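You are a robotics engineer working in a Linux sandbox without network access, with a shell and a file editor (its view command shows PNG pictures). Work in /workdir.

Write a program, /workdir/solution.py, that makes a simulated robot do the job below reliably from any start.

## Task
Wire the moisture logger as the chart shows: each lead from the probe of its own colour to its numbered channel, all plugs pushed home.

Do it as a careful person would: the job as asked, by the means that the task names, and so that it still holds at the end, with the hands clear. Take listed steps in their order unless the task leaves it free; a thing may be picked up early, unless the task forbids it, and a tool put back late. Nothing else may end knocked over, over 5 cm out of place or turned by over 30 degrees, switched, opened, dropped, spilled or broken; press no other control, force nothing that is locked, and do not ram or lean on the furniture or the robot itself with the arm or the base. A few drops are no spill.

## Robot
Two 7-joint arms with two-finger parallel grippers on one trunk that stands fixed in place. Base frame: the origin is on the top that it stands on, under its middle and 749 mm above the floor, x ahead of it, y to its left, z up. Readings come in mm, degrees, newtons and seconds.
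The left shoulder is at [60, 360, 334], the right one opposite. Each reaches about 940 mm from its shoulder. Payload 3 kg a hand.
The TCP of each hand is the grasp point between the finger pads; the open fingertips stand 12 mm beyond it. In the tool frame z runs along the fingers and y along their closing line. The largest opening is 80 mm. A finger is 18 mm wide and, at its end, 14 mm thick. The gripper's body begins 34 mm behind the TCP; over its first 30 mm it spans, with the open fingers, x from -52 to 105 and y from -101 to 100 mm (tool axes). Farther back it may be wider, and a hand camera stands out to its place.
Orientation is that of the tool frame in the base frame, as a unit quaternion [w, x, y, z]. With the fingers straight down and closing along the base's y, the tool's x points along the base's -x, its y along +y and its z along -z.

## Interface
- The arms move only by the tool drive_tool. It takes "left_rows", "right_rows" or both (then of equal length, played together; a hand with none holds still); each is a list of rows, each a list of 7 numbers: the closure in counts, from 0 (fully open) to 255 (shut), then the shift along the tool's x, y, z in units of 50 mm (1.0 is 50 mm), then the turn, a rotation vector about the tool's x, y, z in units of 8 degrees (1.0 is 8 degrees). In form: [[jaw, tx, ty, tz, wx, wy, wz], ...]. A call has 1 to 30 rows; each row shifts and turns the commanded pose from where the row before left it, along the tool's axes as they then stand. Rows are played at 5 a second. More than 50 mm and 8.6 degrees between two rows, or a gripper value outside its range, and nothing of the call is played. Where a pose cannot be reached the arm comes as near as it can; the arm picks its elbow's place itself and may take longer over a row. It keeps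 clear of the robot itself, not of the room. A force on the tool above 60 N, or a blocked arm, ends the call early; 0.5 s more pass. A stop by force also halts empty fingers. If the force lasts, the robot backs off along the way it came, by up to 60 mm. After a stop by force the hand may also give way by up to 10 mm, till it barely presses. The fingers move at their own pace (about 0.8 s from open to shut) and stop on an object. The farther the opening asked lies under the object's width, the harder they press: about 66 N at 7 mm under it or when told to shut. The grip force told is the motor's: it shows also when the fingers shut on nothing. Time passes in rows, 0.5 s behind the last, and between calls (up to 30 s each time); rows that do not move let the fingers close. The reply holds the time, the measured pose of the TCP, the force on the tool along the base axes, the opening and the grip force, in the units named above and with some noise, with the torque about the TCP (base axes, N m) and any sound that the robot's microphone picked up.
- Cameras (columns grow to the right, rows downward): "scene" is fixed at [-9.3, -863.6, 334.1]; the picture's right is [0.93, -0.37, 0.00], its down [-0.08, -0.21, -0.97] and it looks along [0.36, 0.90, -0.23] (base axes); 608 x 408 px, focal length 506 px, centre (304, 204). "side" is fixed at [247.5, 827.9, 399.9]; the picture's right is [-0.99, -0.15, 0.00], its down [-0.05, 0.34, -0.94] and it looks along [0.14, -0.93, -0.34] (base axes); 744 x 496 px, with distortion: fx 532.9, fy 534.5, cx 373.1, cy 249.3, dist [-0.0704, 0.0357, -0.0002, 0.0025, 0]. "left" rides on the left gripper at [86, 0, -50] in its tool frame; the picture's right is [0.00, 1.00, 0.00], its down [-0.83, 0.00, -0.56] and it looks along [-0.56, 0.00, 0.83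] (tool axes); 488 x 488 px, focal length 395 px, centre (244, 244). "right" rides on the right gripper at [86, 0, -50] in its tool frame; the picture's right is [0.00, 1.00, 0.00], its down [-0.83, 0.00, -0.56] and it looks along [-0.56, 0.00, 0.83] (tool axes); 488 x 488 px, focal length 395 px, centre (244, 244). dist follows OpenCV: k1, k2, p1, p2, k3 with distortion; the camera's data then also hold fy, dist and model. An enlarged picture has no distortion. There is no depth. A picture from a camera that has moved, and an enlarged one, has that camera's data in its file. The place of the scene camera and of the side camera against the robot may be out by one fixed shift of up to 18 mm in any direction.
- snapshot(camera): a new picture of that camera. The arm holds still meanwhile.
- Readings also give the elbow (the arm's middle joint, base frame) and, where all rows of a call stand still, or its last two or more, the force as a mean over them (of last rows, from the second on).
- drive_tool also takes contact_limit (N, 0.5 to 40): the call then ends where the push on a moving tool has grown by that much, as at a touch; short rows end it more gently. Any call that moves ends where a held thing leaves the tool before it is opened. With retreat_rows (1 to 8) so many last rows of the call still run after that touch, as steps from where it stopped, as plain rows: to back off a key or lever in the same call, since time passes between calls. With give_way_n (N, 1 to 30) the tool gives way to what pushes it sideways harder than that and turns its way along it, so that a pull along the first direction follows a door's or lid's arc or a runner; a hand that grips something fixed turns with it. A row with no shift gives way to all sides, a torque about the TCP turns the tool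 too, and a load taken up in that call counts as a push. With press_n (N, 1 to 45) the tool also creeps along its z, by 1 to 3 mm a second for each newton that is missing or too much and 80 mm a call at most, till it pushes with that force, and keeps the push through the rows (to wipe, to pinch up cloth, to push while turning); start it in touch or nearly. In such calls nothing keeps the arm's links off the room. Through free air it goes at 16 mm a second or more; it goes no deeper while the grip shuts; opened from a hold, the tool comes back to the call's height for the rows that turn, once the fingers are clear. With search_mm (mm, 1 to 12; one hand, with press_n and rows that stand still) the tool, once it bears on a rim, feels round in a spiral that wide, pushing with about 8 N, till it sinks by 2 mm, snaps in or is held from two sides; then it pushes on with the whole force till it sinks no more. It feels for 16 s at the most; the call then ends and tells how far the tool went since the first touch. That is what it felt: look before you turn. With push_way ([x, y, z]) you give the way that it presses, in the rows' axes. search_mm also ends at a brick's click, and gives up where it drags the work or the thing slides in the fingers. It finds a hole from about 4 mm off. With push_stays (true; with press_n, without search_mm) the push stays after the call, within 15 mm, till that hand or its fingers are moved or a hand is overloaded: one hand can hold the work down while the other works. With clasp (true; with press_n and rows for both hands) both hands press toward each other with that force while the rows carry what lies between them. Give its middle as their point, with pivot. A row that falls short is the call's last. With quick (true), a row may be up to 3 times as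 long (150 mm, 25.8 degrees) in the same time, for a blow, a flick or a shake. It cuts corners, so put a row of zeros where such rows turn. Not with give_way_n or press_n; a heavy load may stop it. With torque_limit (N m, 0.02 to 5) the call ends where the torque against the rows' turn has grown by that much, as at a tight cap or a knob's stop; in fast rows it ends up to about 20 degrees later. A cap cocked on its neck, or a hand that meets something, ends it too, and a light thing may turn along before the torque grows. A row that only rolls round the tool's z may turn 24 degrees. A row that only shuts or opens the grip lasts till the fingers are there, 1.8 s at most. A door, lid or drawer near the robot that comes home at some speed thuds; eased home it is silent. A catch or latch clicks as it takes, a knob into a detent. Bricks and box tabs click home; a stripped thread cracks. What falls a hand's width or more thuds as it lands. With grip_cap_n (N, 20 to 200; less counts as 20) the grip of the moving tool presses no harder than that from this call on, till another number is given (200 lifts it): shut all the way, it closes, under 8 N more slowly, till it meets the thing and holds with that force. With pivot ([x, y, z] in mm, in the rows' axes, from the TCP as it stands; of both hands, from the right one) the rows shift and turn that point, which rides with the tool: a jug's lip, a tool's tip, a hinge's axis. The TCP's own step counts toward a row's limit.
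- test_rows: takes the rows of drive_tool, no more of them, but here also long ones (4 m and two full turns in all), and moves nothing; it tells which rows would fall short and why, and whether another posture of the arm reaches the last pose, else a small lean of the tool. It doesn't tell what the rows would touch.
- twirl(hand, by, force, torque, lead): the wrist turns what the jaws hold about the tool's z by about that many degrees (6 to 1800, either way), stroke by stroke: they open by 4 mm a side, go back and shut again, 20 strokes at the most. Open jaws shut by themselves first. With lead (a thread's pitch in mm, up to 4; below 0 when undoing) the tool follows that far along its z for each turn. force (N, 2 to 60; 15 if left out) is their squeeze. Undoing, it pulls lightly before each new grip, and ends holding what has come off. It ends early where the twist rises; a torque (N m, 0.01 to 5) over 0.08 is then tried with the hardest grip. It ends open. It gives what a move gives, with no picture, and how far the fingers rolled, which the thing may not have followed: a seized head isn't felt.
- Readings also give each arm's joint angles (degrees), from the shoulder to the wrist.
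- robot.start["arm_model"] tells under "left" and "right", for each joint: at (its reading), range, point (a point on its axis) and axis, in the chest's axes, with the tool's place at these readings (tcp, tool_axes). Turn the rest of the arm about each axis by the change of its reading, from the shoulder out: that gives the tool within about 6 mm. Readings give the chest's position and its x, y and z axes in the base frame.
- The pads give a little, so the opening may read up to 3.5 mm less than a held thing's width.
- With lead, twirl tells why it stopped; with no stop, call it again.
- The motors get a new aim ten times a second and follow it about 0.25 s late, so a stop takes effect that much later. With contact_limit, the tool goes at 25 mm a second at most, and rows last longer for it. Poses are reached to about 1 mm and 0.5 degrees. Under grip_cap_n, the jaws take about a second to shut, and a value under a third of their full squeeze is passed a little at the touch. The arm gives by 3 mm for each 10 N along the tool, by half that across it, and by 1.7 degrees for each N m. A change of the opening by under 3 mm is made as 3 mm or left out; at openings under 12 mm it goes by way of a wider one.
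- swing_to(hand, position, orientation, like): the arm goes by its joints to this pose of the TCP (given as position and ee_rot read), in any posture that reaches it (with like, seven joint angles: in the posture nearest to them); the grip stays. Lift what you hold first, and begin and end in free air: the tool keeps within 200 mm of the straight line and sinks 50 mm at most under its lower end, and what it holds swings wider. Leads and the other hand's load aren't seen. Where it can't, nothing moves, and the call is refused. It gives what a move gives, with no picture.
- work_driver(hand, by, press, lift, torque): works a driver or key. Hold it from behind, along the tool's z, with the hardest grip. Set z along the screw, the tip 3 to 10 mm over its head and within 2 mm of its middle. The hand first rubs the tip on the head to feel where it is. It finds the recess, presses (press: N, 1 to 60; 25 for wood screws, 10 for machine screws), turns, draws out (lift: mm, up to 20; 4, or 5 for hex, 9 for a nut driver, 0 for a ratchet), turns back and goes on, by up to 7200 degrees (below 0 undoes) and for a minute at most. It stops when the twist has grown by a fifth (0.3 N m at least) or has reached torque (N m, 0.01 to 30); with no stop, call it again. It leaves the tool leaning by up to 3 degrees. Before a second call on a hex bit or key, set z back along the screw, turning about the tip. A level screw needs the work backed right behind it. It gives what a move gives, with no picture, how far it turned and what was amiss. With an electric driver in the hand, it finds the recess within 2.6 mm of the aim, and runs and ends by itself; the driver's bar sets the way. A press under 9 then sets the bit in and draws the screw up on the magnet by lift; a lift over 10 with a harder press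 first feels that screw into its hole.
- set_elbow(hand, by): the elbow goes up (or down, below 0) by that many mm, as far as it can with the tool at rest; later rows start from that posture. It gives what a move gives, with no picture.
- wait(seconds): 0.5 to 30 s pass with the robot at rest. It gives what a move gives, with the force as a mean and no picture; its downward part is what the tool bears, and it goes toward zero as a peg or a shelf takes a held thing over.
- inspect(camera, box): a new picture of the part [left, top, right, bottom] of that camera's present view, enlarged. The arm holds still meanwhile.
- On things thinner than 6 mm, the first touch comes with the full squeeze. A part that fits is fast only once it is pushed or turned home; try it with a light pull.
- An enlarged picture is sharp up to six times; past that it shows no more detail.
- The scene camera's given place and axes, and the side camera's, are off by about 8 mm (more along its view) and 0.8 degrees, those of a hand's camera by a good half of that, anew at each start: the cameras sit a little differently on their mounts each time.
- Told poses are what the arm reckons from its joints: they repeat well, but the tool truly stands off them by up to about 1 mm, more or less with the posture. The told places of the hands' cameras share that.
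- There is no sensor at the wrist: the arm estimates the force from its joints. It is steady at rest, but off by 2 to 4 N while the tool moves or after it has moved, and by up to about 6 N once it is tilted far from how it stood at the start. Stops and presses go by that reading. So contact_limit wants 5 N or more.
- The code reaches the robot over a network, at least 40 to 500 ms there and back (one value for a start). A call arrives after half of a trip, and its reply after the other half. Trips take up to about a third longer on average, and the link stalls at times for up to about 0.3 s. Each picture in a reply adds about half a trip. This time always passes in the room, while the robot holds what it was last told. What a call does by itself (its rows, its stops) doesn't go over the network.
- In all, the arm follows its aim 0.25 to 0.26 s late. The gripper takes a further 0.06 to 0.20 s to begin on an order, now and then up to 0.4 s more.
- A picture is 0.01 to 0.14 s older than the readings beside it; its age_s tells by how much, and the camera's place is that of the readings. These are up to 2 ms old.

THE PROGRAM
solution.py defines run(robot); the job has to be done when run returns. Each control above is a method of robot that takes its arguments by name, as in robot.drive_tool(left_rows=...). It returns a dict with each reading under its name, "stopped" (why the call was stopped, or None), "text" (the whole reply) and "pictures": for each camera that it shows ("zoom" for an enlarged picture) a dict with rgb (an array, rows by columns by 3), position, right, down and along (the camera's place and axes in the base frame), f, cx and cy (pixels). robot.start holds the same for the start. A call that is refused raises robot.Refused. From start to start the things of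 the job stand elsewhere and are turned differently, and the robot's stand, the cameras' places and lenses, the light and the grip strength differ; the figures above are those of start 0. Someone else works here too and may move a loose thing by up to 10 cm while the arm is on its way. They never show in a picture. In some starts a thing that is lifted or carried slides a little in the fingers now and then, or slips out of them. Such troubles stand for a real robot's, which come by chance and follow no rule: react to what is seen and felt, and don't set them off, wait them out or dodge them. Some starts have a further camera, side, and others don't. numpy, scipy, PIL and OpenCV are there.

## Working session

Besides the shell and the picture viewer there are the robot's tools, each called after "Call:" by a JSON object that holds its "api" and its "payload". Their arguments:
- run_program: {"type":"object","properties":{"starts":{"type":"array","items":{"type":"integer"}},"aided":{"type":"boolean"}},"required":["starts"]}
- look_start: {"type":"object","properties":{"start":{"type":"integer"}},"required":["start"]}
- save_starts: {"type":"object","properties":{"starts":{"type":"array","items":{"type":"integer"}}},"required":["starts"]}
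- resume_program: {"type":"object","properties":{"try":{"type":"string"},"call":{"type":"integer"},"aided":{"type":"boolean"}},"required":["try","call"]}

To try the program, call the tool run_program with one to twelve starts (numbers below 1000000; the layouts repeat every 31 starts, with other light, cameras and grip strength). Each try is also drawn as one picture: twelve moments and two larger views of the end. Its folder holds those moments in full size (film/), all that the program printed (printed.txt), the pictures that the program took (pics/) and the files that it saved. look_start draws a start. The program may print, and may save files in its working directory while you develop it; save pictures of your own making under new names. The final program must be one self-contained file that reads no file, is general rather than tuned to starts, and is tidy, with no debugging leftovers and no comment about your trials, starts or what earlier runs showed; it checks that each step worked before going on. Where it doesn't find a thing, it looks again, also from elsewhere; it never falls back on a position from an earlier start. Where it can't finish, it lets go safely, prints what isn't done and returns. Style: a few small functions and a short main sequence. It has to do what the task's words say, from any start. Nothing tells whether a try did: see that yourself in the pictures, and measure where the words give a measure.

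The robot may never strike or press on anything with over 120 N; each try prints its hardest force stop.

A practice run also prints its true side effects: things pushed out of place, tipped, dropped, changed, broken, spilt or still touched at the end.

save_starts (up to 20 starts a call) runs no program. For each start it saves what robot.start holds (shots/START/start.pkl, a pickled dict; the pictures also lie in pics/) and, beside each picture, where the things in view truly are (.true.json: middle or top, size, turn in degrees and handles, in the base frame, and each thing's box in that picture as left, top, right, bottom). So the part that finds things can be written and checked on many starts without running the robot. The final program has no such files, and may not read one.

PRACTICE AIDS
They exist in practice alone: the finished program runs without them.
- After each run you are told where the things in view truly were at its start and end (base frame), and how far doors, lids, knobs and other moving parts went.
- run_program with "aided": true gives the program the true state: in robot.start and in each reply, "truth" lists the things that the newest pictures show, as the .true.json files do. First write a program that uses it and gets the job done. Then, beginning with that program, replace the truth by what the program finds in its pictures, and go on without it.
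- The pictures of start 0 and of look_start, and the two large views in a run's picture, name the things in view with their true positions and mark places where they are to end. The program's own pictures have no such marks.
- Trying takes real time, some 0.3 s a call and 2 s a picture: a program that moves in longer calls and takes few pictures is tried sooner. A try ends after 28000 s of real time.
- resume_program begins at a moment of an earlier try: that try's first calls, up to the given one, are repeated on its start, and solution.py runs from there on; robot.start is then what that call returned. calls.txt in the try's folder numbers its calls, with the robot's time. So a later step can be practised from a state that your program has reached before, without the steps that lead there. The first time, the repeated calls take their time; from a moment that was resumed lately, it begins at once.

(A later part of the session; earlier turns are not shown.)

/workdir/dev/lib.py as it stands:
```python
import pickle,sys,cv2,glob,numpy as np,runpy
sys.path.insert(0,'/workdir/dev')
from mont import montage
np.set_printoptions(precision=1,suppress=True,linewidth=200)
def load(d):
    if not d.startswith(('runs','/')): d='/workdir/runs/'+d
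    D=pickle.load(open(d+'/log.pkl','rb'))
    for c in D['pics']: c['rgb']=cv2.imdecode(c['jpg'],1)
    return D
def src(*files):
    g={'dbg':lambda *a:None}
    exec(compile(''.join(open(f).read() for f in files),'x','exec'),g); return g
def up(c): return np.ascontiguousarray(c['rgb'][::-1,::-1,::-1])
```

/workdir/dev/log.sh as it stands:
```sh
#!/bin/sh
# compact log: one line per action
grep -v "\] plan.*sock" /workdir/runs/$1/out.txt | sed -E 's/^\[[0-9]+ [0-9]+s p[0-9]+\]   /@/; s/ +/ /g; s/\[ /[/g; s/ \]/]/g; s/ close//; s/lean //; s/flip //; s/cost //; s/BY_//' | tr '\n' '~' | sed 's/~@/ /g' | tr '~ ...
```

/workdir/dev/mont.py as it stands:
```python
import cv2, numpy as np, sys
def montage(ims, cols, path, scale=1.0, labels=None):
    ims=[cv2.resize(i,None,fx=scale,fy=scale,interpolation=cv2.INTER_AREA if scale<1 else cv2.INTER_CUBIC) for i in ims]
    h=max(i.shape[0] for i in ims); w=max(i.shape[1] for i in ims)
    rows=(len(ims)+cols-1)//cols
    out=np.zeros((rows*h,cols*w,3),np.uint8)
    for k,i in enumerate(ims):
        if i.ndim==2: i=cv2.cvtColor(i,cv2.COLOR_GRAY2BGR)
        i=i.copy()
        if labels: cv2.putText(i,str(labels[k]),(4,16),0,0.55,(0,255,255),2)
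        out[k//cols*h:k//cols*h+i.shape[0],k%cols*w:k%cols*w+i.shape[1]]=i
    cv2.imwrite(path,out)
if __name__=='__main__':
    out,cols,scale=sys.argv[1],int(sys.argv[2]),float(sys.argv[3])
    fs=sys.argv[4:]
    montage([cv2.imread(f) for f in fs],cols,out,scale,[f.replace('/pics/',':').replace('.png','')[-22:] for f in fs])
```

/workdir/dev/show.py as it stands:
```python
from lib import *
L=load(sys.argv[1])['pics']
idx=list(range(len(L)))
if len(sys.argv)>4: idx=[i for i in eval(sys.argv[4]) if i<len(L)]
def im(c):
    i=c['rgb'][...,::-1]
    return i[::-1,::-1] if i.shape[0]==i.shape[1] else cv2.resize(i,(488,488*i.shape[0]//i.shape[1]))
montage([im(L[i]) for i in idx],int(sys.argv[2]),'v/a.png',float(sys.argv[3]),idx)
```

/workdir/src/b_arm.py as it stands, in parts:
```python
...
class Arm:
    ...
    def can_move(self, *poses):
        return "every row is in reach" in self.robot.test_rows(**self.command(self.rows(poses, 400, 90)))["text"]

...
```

View /workdir/v/b.png

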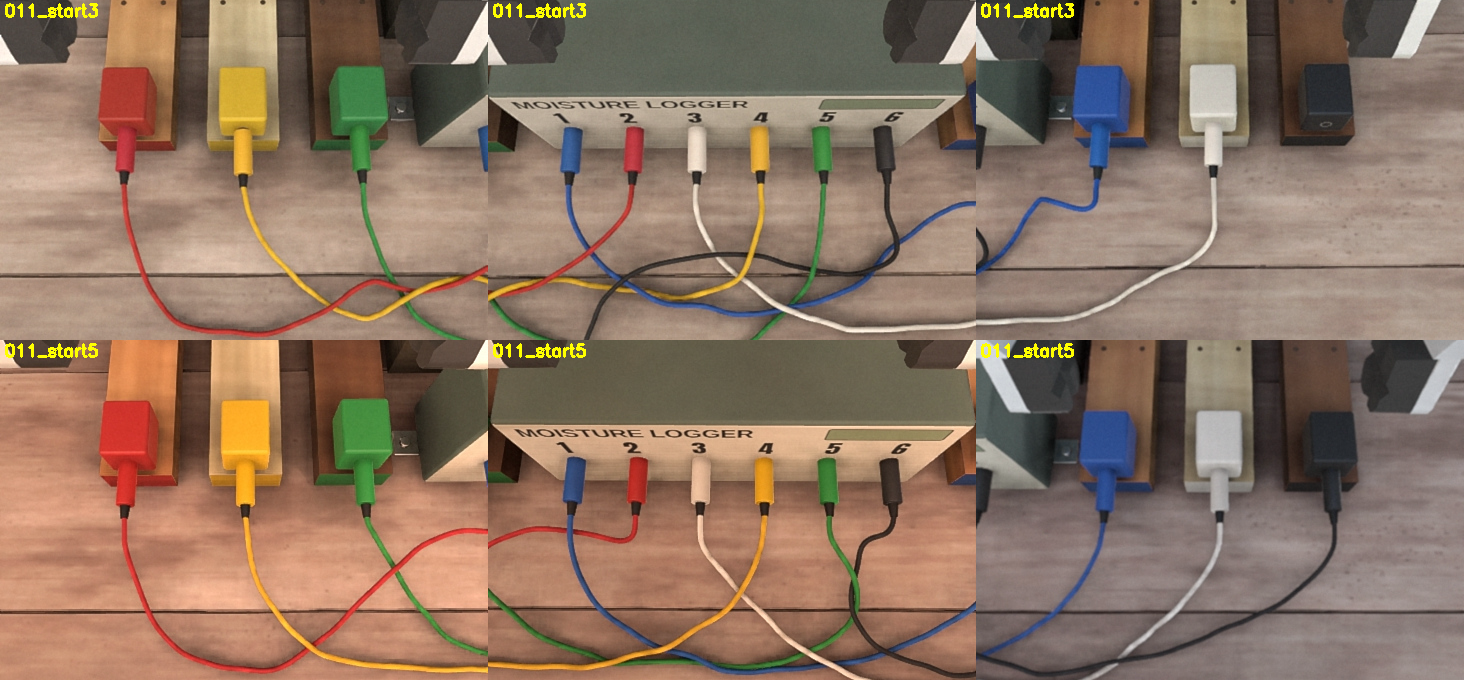

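```bash
cd /workdir && cp solution.py dev/sol_011.py; dev/log.sh 011_start3 | cut -c1-170 | sed -E 's/ took \[[^]]*\]/ T/; s/ laid (True|False) \[[^]]*\]/ L\1/; s/ sock / s/' | head -75; grep -n "passed its\|blocked\|REFUSED" runs/011_start3/trace.txt | cut -c1-260 | head -8
```

```text
[33 40s p6] left 5 [0.3 3.7 3.5 0.3 -0.4 0.2] [487.2 -112.7 -0.8] 2.7
[67 86s p13] right 10 [-5.1 -1.8 -4.5 0.3 0.2 0.2] [487.4 -112.7 -1.1] 3.0
[75 96s p15] chart 0.04021036980708392 0.4289892378205522
[75 96s p15] [('red', 400), ('yellow', 310), ('green', 220), ('blue', -221), ('white', -310), ('black', -400), ('red', 72), ('yellow', -24), ('green', -72), ('blue', 120)
[91 120s p19] 0 12 white (-116,214,97) FIRM left 16 180 1.7 -> (-20,24) s24 T 13.1 pushed [1.3 -0.8 -0.3] True 13.1
[122 186s p26] 1 11 white (-25,-309,-90) ENDS right 18 0 3.5 -> (-140,-360) s-310 T 33.0 LTrue 33.1
[151 248s p32] 1 7 green (-52,212,73) ENDS right 18 180 2.5 -> (-130,220) s220 T 33.0 LTrue 33.0
[180 309s p38] 1 7 green (-126,239,64) FIRM right 16 0 0.5 -> (-20,220) s220 T 13.3 pushed [0.8 -0.3 -0.2] True 13.1
[212 379s p45] 2 6 red (-62,349,75) ENDS right 0 180 2.3 -> (-130,400) s400 T 33.1 LTrue 33.1
[240 436s p51] 2 7 red (-130,400,74) FIRM right 16 0 0.2 -> (-20,400) s400 T 13.1 pushed [1. -1. -0.4] True 13.1
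[271 502s p58] 3 6 red (-84,-23,-66) ENDS right 0 0 2.5 -> (-190,0) s72 T 33.0 LTrue 33.0
[300 562s p64] 3 7 yellow (-214,159,91) FIRM right 0 0 0.6 -> (-20,310) s310 T 13.1 pushed [6.9 -0.6 -0.5] True 13.1
[332 638s p71] 4 6 blue (-138,320,69) FIRM right 16 0 0.2 -> (-20,120) s120 T 13.1 pushed [1. -0.5 -0.4] True 13.1
[363 707s p78] 5 6 black (-254,364,100) FIRM right 16 0 0.2 -> (-20,-120) s-120 T 13.1 pushed [1.9 -0.7 -0.3] True 13.1
[393 793s p85] 6 6 green (-119,-226,-93) FIRM left 16 0 1.0 -> (-26,-72) s-72 T 12.9 pushed [15.2 -1. 1.] True 12.9
[424 860s p92] 7 5 blue (-179,-220,-77) ENDS left 0 0 3.0 -> (-170,-60) s-221 NOT READY
[426 866s p92] 7 5 blue (-179,-220,-77) ENDS left 0 180 3.0 -> (-170,-60) s-221 T 33.1 LTrue 33.1
[453 924s p98] 7 5 blue (-200,-81,-102) FIRM right 16 180 1.0 -> (-20,-221) s-221 T 13.3 pushed [-23. 0.5 3.1] False 13.3 LTrue 13
[488 1012s p106] 7 3 red (-152,193,-150) ENDS right 18 180 2.9 -> (-190,220) s72 T 33.1 LFalse 33.1
[516 1061s p112] 7 3 blue (-241,-118,-87) ENDS left 0 180 2.3 -> (-260,20) s-221 T 43.3
[541 1104s p117] 7 5 white (-184,-288,-76) FIRM right -16 0 2.5 -> (-13,-310) s-310 T 13.1 pushed [1. -0.2 -0.1] True 13.3
[572 1166s p124] 8 3 blue (-132,-165,-30) ENDS left 18 0 2.5 -> (-130,40) s-221 T 33.1 LFalse 33.1
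[601 1225s p130] 8 4 blue (-134,40,10) FIRM right 16 0 0.7 -> (-20,-221) s-221 T 13.3 pushed [9.2 0.2 1.4] True 12.7
[633 1303s p137] 9 2 red (-184,206,-152) FIRM right 16 180 0.2 -> (-20,72) s72 T 13.1 pushed [0.1 -0.5 -0.1] True 13.1
[663 1363s p144] 10 1 yellow (-239,-85,-140) FIRM left 16 0 0.2 -> (-20,-24) s-24 T 13.1 pushed [1.2 -1. 0.1] True 13.1
[693 1426s p151] 11 1 black (-326,-156,-135) CORD 60 left 0 0 3.7 -> (-210,25) s-400 NOT READY
[694 1426s p151] 11 1 black (-326,-156,-135) CORD 75 left 0 0 3.8 -> (-202,37) s-400 T 3.1 LTrue 3.1
[721 1486s p157] 11 1 black (-266,-11,-129) FIRM right 16 0 0.9 -> (-20,-400) s-400 NOT READY
[724 1493s p157] 11 1 black (-266,-11,-129) FIRM right 16 0 1.2 -> (-26,-400) s-400 NOT READY
[726 1494s p157] 11 1 black (-266,-11,-129) SIDES left 0 0 2.0 -> (-220,0) s-400 T 13.0 LTrue 13.0
[754 1553s p163] 11 1 black (-226,3,-119) FIRM right 0 0 0.8 -> (-20,-400) s-400 NOT READY
[757 1560s p163] 11 1 black (-226,3,-119) FIRM right 16 0 0.9 -> (-20,-400) s-400 NOT READY
[759 1561s p163] 11 1 black (-226,3,-119) FIRM right 0 0 1.1 -> (-26,-400) s-400 NOT READY
[775 1583s p167] 11 1 black (-226,3,-119) SIDES left 0 0 2.0 -> (-270,20) s-400 T 13.3 LTrue 13.3
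[802 1634s p173] 11 1 black (-272,23,-125) SIDES left 0 0 2.0 -> (-230,0) s-400 T 13.1 LTrue 13.1
[829 1689s p179] 11 1 black (-234,3,-119) SIDES left 0 0 2.2 -> (-280,20) s-400 T 13.3 LTrue 13.1
[856 1744s p185] 11 1 black (-282,21,-125) FIRM right 16 0 1.1 -> (-26,-400) s-400 NOT READY
[859 1751s p185] 11 1 black (-282,21,-125) FIRM right 0 0 1.2 -> (-26,-400) s-400 NOT READY
[861 1752s p185] 11 1 black (-282,21,-125) SIDES left 0 0 2.0 -> (-240,0) s-400 T 13.1 LTrue 13.1
[889 1812s p191] 11 1 black (-243,1,-121) SIDES left 0 0 2.0 -> (-290,20) s-400 T 13.3 LTrue 13.3
[916 1867s p197] 11 1 black (-292,21,-127) SIDES left 0 0 2.0 -> (-250,0) s-400 T 13.3 LTrue 13.3
[943 1922s p203] 11 1 black (-253,1,-123) SIDES left 0 0 2.3 -> (-210,20) s-400 T 13.3 LTrue 13.3
[970 1977s p209] 11 1 black (-216,24,-117) SIDES left 0 0 2.0 -> (-260,40) s-400 T 13.3 LTrue 13.1
[997 2032s p215] 11 1 black (-262,41,-125) SIDES left 0 0 2.0 -> (-240,0) s-400 T 12.9 LTrue 12.9
[1024 2087s p221] 11 1 black (-242,1,-120) SIDES left 0 0 2.1 -> (-290,20) s-400 T 13.1 LTrue 13.1
[1051 2142s p227] 11 1 black (-293,20,-126) SIDES left 0 0 2.0 -> (-250,0) s-400 T 13.1 LTrue 13.1
[1078 2198s p233] 11 1 black (-253,1,-122) SIDES left 0 0 2.2 -> (-210,20) s-400 T 13.3 LTrue 13.1
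[1105 2252s p239] 11 1 black (-217,24,-117) SIDES left 0 0 2.0 -> (-260,40) s-400 T 13.3 LTrue 13.1
[1132 2306s p245] 11 1 black (-268,40,-130) SIDES left 0 0 2.0 -> (-240,0) s-400 T 13.3 LTrue 13.3
[1159 2361s p251] 11 1 black (-243,2,-122) SIDES left 0 0 2.0 -> (-290,20) s-400 T 13.3 LTrue 13.1
[1186 2416s p257] 11 1 black (-292,20,-127) SIDES left 0 0 2.0 -> (-250,0) s-400 T 13.3 LTrue 13.1
[1213 2470s p263] 11 1 black (-252,1,-122) SIDES left 0 0 2.1 -> (-210,20) s-400 T 13.3 LTrue 13.3
[1240 2525s p269] 11 1 black (-217,24,-118) SIDES left 0 0 2.0 -> (-260,40) s-400 T 13.3 LTrue 13.3
[1267 2579s p275] 11 1 black (-262,40,-124) SIDES left 0 0 2.0 -> (-240,0) s-400 T 12.9 LTrue 12.9
[1294 2634s p281] 11 1 black (-242,2,-120) SIDES left 0 0 2.0 -> (-290,20) s-400 T 12.9 LTrue 12.9
[1321 2689s p287] 11 1 black (-291,21,-126) SIDES left 0 0 2.0 -> (-250,0) s-400 T 13.3 LTrue 13.1
[1348 2744s p293] 11 1 black (-253,2,-122) SIDES left 0 0 2.2 -> (-210,20) s-400 T 13.3 LTrue 13.3
[1375 2799s p299] 11 1 black (-217,23,-118) SIDES left 0 0 2.0 -> (-260,40) s-400 T 13.3 LTrue 13.3
[1402 2855s p305] 11 1 black (-266,41,-130) SIDES left 0 0 2.0 -> (-240,0) s-400 NOT READY
[1403 2855s p305] 11 1 black (-266,41,-130) SIDES left 0 180 2.0 -> (-240,0) s-400 T 13.3 LTrue 13.3
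[1430 2910s p311] 11 1 black (-242,4,-122) SIDES left 0 0 2.1 -> (-290,20) s-400 T 13.3 LTrue 13.3
[1457 2965s p317] 11 1 black (-293,20,-128) ENDS left 0 0 2.3 -> (-250,0) s-400 T 33.1 LTrue 33.1
[1484 3018s p323] 11 1 black (-255,3,-124) SIDES left 0 0 2.0 -> (-210,20) s-400 T 13.3 LTrue 13.1
[1511 3073s p329] 11 1 black (-216,26,-118) SIDES left 0 0 2.0 -> (-260,40) s-400 T 13.3 LTrue 13.1
[1538 3126s p335] 11 1 black (-265,40,-130) ENDS left 0 0 2.3 -> (-240,0) s-400 T 33.0 LTrue 33.0
[1565 3179s p341] 11 1 black (-244,4,-122) SIDES left 0 0 2.1 -> (-290,20) s-400 T 13.3 LTrue 13.3
[1592 3234s p347] 11 1 black (-290,22,-127) ENDS left 0 0 2.3 -> (-250,0) s-400 T 33.1 LTrue 33.1
[1619 3287s p353] 11 1 black (-254,2,-122) SIDES left 0 0 2.2 -> (-210,20) s-400 T 13.3 LTrue 13.3
[1646 3342s p359] 11 1 black (-215,26,-116) SIDES left 0 0 2.0 -> (-260,20) s-400 T 13.3 LTrue 13.1
[1673 3397s p365] 11 1 black (-262,18,-121) ENDS left 0 0 2.3 -> (-220,40) s-400 T 33.1 LTrue 33.1
[1700 3450s p371] 11 1 black (-224,41,-121) FIRM right 0 0 1.0 -> (-26,-400) s-400 NOT READY
[1703 3457s p371] 11 1 black (-224,41,-121) FIRM right 16 0 1.1 -> (-26,-400) s-400 NOT READY
[1705 3459s p371] 11 1 black (-224,41,-121) FIRM right -16 0 1.3 -> (-26,-400) s-400 NOT READY
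[1721 3482s p375] 11 1 black (-224,42,-121) SIDES left 0 0 2.3 -> (-270,40) s-400 T 13.3 LTrue 13.3
[1748 3533s p381] 11 1 black (-276,42,-133) ENDS left 0 0 2.3 -> (-260,0) s-400 T 33.1 LTrue 33.1
137:137 swing_to wire/survey/look/approach/swing REFUSED it found no way there; nothing moved
166:166 swing_to wire/survey/look/approach/swing REFUSED it found no way there; nothing moved
198:198 swing_to wire/survey/look/approach/swing REFUSED it found no way there; nothing moved
227:227 swing_to wire/survey/look/approach/swing REFUSED it found no way there; nothing moved
238:238 swing_to wire/handle_one_plug/look/approach/swing REFUSED it found no way there; nothing moved
257:257 swing_to wire/survey/look/approach/swing REFUSED it found no way there; nothing moved
286:286 swing_to wire/survey/look/approach/swing REFUSED it found no way there; nothing moved
318:318 swing_to wire/survey/look/approach/swing REFUSED it found no way there; nothing moved
```

```bash
cd /workdir && cat > dev/maps.py <<'E'
from lib import *
# maps.py scale RUN:call,call ...
ims=[];lab=[]
for a in sys.argv[2:]:
    d,cs=a.split(':'); fs={int(f[-8:-4]):f for f in glob.glob(f'runs/{d}/map_*.jpg')}
    for c in cs.split(','):
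        k=min(fs,key=lambda k:abs(k-int(c))); ims.append(cv2.imread(fs[k])[:420,70:-70]); lab.append(f'{d}:{k}')
montage(ims,2 if len(ims)>1 else 1,'v/a.png',float(sys.argv[1]),lab)
E
python3 dev/maps.py 0.8 011_start5:88,92,411,415 011_start3:1500,1900
```

```text
(no output)
```

View /workdir/v/a.png

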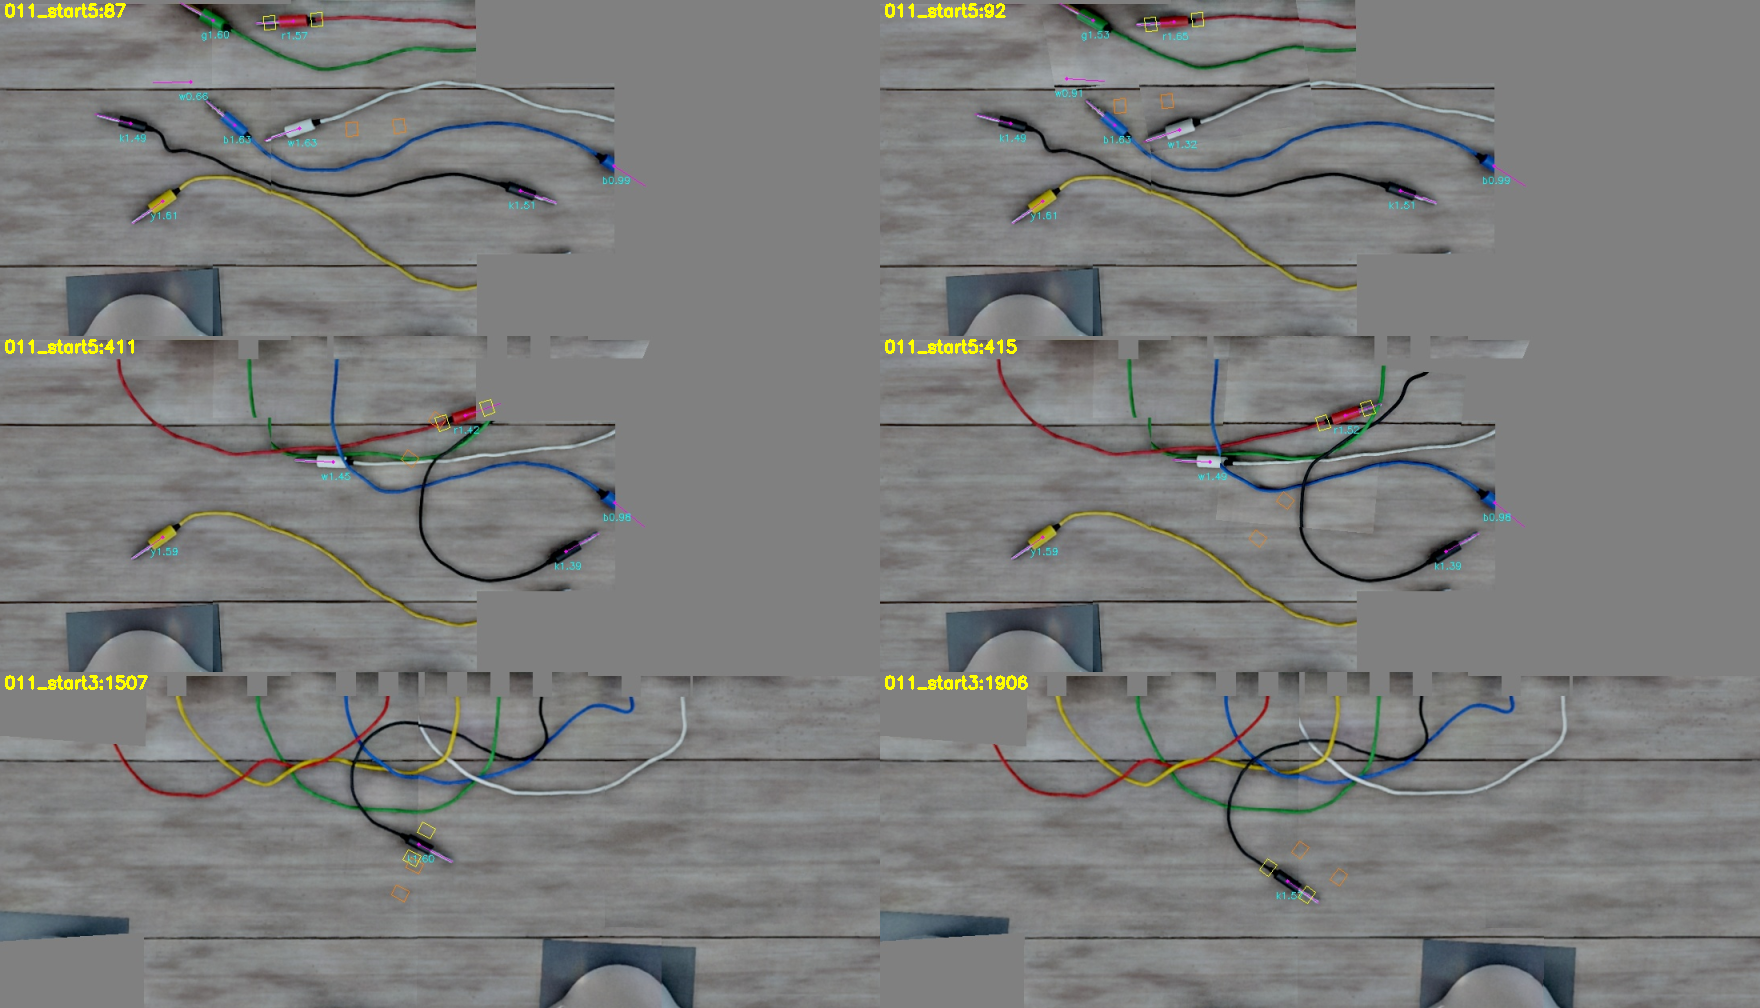

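```bash
cd /workdir && for r in 011_start3 011_start5; do grep "REFUSED" runs/$r/trace.txt | cut -d' ' -f3- | sort | uniq -c | cut -c1-200; grep "test_rows" runs/$r/trace.txt | grep -v "every row" | sed -E 's/wire[^ ]* //; s/test_rows//' | cut -c1-260 | head -7; done; sed -n 132,139p runs/011_start3/trace.txt | sed -E 's/wire[^ ]* //; s/ft_fo=[^ ]* //'| cut -c1-170; grep -n "stops so far: [12]" runs/011_start3/trace.txt | awk -F'stops so far: ' '{k=substr($2,1,1); if(!(k in s)){s[k]=1; print}}' | cut -c1-420
```

```text
      2 wire/handle_one_plug/get_ready/approach/swing REFUSED it found no way there; nothing moved
     51 wire/handle_one_plug/look/approach/swing REFUSED it found no way there; nothing moved
     16 wire/survey/look/approach/swing REFUSED it found no way there; nothing moved
426 866.0  left  left hand would fall short: row 1, 2, 3, 4, 5, 6, 7 (row 1: the arm would meet the other arm; short by 217.0 mm and 0.0 degrees; another posture of the arm reaches the last pose)
724 1492.6  right  right hand would fall short: row 5, 6, 7, 8 (row 5: the arm would meet the robot's body; short by 97.0 mm and 30.0 degrees; another posture of the arm reaches the last pose)
726 1493.9  right  right hand would fall short: row 5, 6, 7, 8 (row 5: the arm would meet the robot's body; short by 89.0 mm and 27.0 degrees; another posture of the arm reaches the last pose)
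757 1559.7  right  right hand would fall short: row 5, 6, 7, 8 (row 5: the arm would meet the robot's body; short by 134.0 mm and 38.0 degrees; another posture of the arm reaches the last pose)
759 1561.3  right  right hand would fall short: row 5, 6, 7, 8 (row 5: the arm would meet the robot's body; short by 65.0 mm and 18.0 degrees; another posture of the arm reaches the last pose)
761 1562.9  right  right hand would fall short: row 5, 6, 7, 8 (row 5: the arm would meet the robot's body; short by 123.0 mm and 35.0 degrees; another posture of the arm reaches the last pose)
859 1750.7  right  right hand would fall short: row 5, 6, 7, 8 (row 5: the arm would meet the robot's body; short by 91.0 mm and 25.0 degrees; another posture of the arm reaches the last pose)
     10 wire/handle_one_plug/look/approach/swing REFUSED it found no way there; nothing moved
     19 wire/survey/look/approach/swing REFUSED it found no way there; nothing moved
212 430.2  left  left hand would fall short: row 4, 5, 6, 7 (row 4: the arm would meet the other arm; short by 27.0 mm and 0.0 degrees; no clear posture reaches the last pose from here; it does with the tool turned by [-12.0, 1.0, -8.0] degrees ab
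214 435.7  left  left hand would fall short: row 5, 6, 7 (row 5: the arm would meet the other arm; short by 51.0 mm and 0.0 degrees; no clear posture reaches the last pose from here; it does with the tool turned by [-14.0, 1.0, -5.0] degrees about
216 441.6  left  left hand would fall short: row 5, 6, 7 (row 5: the arm would meet the other arm; short by 53.0 mm and 32.0 degrees; another posture of the arm reaches the last pose)
675 1453.4  right  right hand would fall short: row 5, 6, 7 (row 5: joint 4 at its end (1 is at the shoulder); short by 242.0 mm and 34.0 degrees; another posture of the arm reaches the last pose)
677 1455.4  right  right hand would fall short: row 5 (row 5: joint 4 at its end (1 is at the shoulder); short by 224.0 mm and 31.0 degrees; another posture of the arm reaches the last pose)
679 1461.0  right  right hand would fall short: row 5 (row 5: joint 4 at its end (1 is at the shoulder); short by 224.0 mm and 31.0 degrees; another posture of the arm reaches the last pose)
748 1591.5  right  right hand would fall short: row 5 (row 5: joint 4 at its end (1 is at the shoulder); short by 164.0 mm and 19.0 degrees; another posture of the arm reaches the last pose)
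132 212.2 snapshot None  pic 28
133 213.5 drive_tool right posit=[366.2,-478.8,22.1] grip_=47.1 joint=[-16.2,16.3,-0.3,156.2,92.2,16.3,-155.6]
134 217.6 drive_tool right posit=[366.3,-479.1,109.9] grip_=47.1 joint=[-16.8,-6.2,-2.9,167.4,55.4,19.9,-120.4]
135 219.6 drive_tool right posit=[366.5,-480.2,338.4] grip_=47.1 joint=[-31.2,-43.3,1.2,158.1,20.7,63.3,-87.1]
136 221.9 swing_to right posit=[138.0,-701.3,414.1] grip_=47.1 joint=[-75.1,-32.3,0.4,136.4,-4.3,84.5,-27.1]
137 swing_to REFUSED it found no way there; nothing moved
138 223.5 drive_tool left posit=[103.0,707.6,414.2] grip_=79.6 joint=[-80.4,-32.1,0.1,136.3,-4.7,84.7,-26.5]
139 223.5 snapshot None  pic 29
522:522 1072.6 drive_tool left wire/handle_one_plug/carry_out/take/set_fingers/drive posit=[252.8,-241.7,21.3] ft_fo=[-0.3,0.2,-1.1] grip_=43.3 joint=[71.0,42.2,1.2,106.3,-2.2,31.7,-100.1] stops so far: 1, the hardest at 60 N stopped in row 1 (left hand): the force on the tool passed its limit at 60 N (the readings are from after the stop); the commanded pose is now the measured one
1651:1651 3355.6 drive_tool left wire/handle_one_plug/carry_out/take/move/<genexpr>/drive posit=[272.1,-97.3,11.1] ft_fo=[0.7,-0.1,-0.7] grip_=24.8 joint=[63.4,30.4,1.4,133.7,-2.2,15.9,-46.2] stops so far: 2, the hardest at 60 N stopped in row 5 (left hand): the force on the tool passed its limit at 60 N (the readings are from after the stop); the commanded pose is now the measured one
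```

```bash
cd /workdir && grep "plug_in/push" runs/011_start3/trace.txt runs/011_start5/trace.txt | sed -E 's/runs.011_start//; s/.trace.txt//; s/drive_tool//; s/wire[^ ]* //; s/posit=[^ ]* //; s/grip_=[^ ]* //; s/the (left|right) tool went since the first touch//; s/stopped in row 2 \((left|right) hand\)//; s/stops so far.*N//; s/joint=[^ ]*//' | cut -c1-190 | head -16;  python3 dev/show.py 011_start3 6 0.55 "[72,73,74,93,94,95,99,100,101,131,132,133]"; cp v/a.png v/b.png; python3 dev/show.py 011_start5 6 0.55 "[38,39,40,78,79,80,92,111,112,172,173,178]"; python3 -c "
import cv2,numpy as np
cv2.imwrite('v/a.png',np.vstack([cv2.imread('v/b.png'),cv2.imread('v/a.png')]))"
```

```text
3:103 156.9  left ft_fo=[-0.7,-0.4,-0.9]  : [10.4, 0.7, -0.1] heard: snap : it sank and bears again, or is held from two sides; the commanded pose is now the measured one
3:192 339.5  right ft_fo=[-2.2,-0.5,0.3]  : [10.3, 0.2, -0.1] heard: snap : it sank and bears again, or is held from two sides; the commanded pose is now the measured one
3:251 466.2  right ft_fo=[-0.1,-2.4,0.4]  : [10.5, 0.2, 0.1] heard: snap : it sank and bears again, or is held from two sides; the commanded pose is now the measured one
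3:312 598.2  right ft_fo=[-2.5,-4.6,1.8]  : [16.5, 0.7, -0.5] heard: snap : it sank and bears again, or is held from two sides; the commanded pose is now the measured one
3:344 675.9  right ft_fo=[-0.3,-1.7,-0.3]  : [10.6, 0.3, 0.1] heard: snap : it sank and bears again, or is held from two sides; the commanded pose is now the measured one
3:374 757.9  right ft_fo=[-2.2,-2.2,0.8]  : [10.5, 0.2, -0.2] heard: snap : it sank and bears again, or is held from two sides; the commanded pose is now the measured one
3:405 829.2  left ft_fo=[-1.5,1.2,-0.7]  : [24.6, 0.7, 0.8] heard: snap : it sank and bears again, or is held from two sides; the commanded pose is now the measured one
3:465 958.3  right ft_fo=[-0.1,-1.4,0.3]  : [6.5, 0.9, 2.8] : it sank and bears again, or is held from two sides; the commanded pose is now the measured one
3:553 1136.4  right ft_fo=[-2.3,-0.4,0.6]  : [10.9, 0.3, 0.2] heard: snap  : it sank and bears again, or is held from two sides; the commanded pose is now the measured one
3:613 1265.6  right ft_fo=[-2.1,-2.7,1.0]  : [38.3, 1.9, 0.4] heard: snap  : it sank and bears again, or is held from two sides; the commanded pose is now the measured one
3:645 1338.1  right ft_fo=[-1.6,-2.4,0.1]  : [11.6, 0.3, 0.2] heard: snap  : it sank and bears again, or is held from two sides; the commanded pose is now the measured one
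3:674 1394.7  left ft_fo=[-1.0,1.2,-1.6]  : [10.7, 0.0, -0.2] heard: snap  : it sank and bears again, or is held from two sides; the commanded pose is now the measured one
5:187 375.2  right ft_fo=[-1.4,0.5,0.5]  : [7.9, -1.2, 1.7] : it sank and bears again, or is held from two sides; the commanded pose is now the measured one
5:243 508.6  right ft_fo=[-0.2,0.3,-1.4]  : [18.8, -1.2, 0.1] heard: snap : it sank and bears again, or is held from two sides; the commanded pose is now the measured one
5:273 574.3  right ft_fo=[0.2,-0.1,0.3]  : [18.5, -1.1, 0.3] heard: snap : it sank and bears again, or is held from two sides; the commanded pose is now the measured one
5:302 635.1  left ft_fo=[-0.4,2.1,1.4]  : [18.1, -0.8, 0.2] heard: snap : it sank and bears again, or is held from two sides; the commanded pose is now the measured one
```

View /workdir/v/a.png

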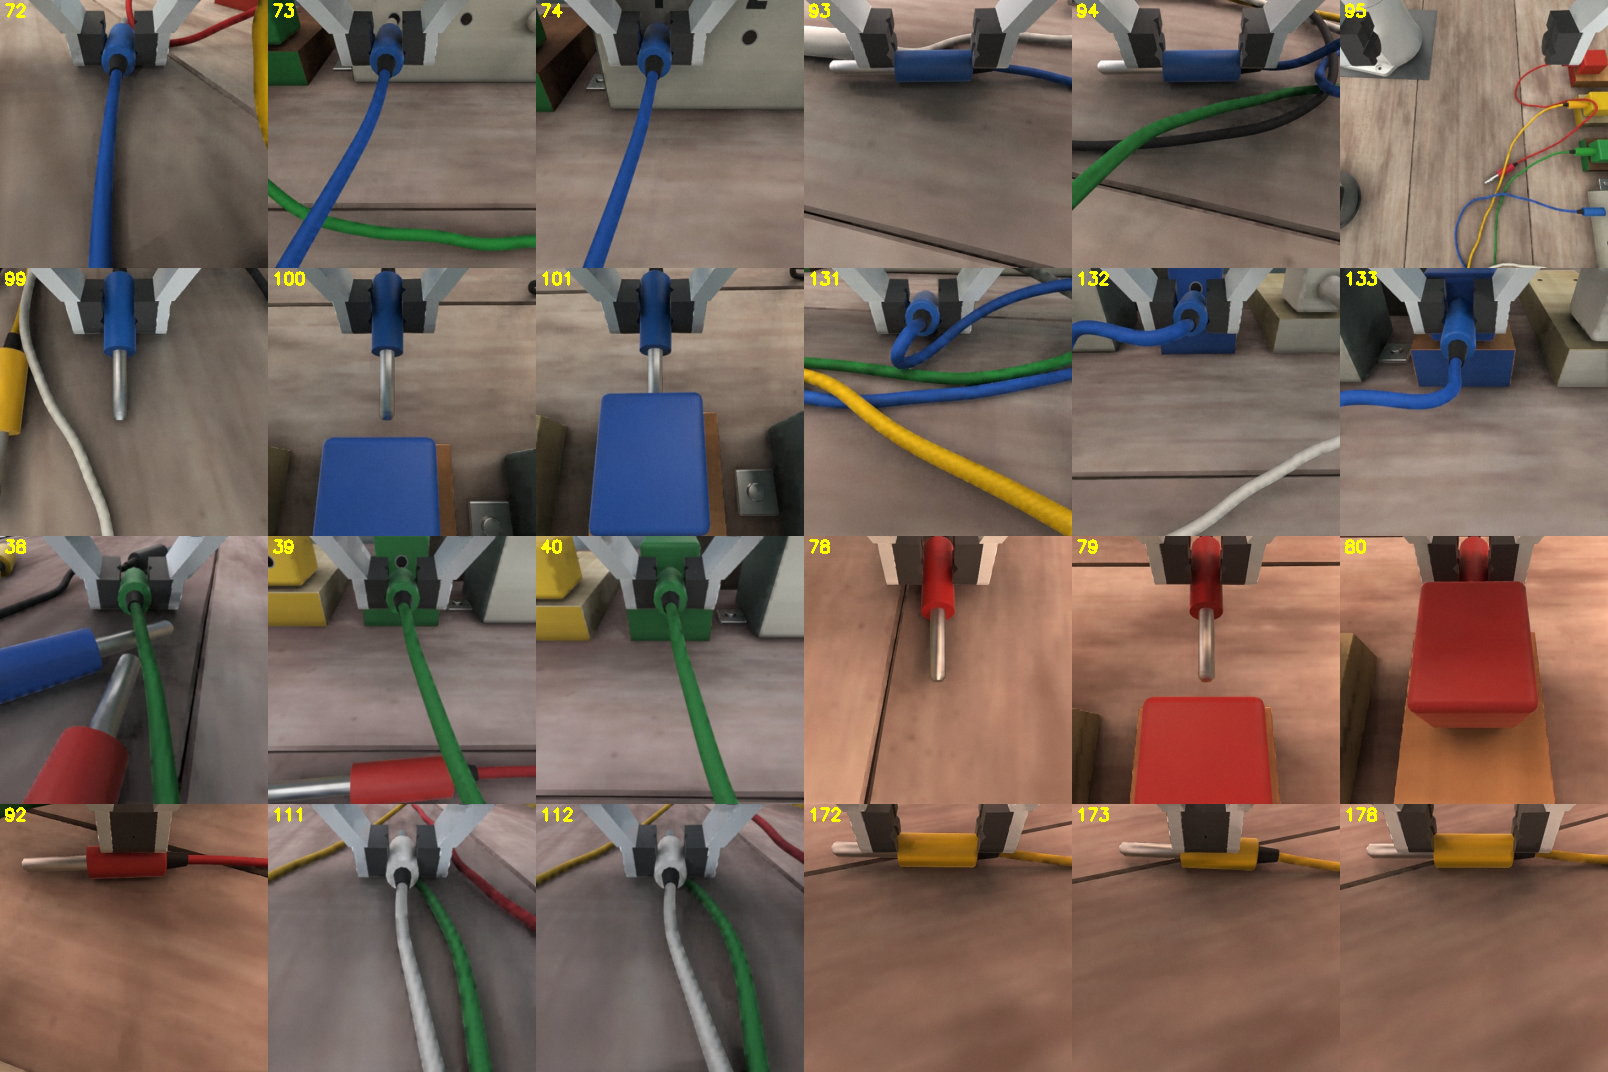

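```bash
cd /workdir && ls && wc -l src/*.py dev/*.py
```

```text
dev
pics
runs
shots
solution.py
src
start0
v
   118 src/a_base.py
   119 src/b_arm.py
   146 src/c_rig.py
   126 src/d_table.py
   132 src/e_plan.py
   163 src/f_act.py
    45 dev/ba.py
    32 dev/ba2.py
    71 dev/base.py
   106 dev/collect.py
    10 dev/draw.py
     6 dev/ed.py
     6 dev/end.py
    33 dev/exp.py
    41 dev/harness.py
    24 dev/hooks.py
    13 dev/layouts.py
    13 dev/lib.py
    19 dev/m1.py
    27 dev/m2.py
    34 dev/m3.py
     8 dev/maps.py
    16 dev/mont.py
    15 dev/mos.py
   143 dev/old_base.py
     8 dev/show.py
   879 dev/sol_011.py
    16 dev/t1.py
    19 dev/t2.py
    10 dev/t3.py
    14 dev/t4.py
    14 dev/t5.py
    17 dev/t6.py
  2443 total
```

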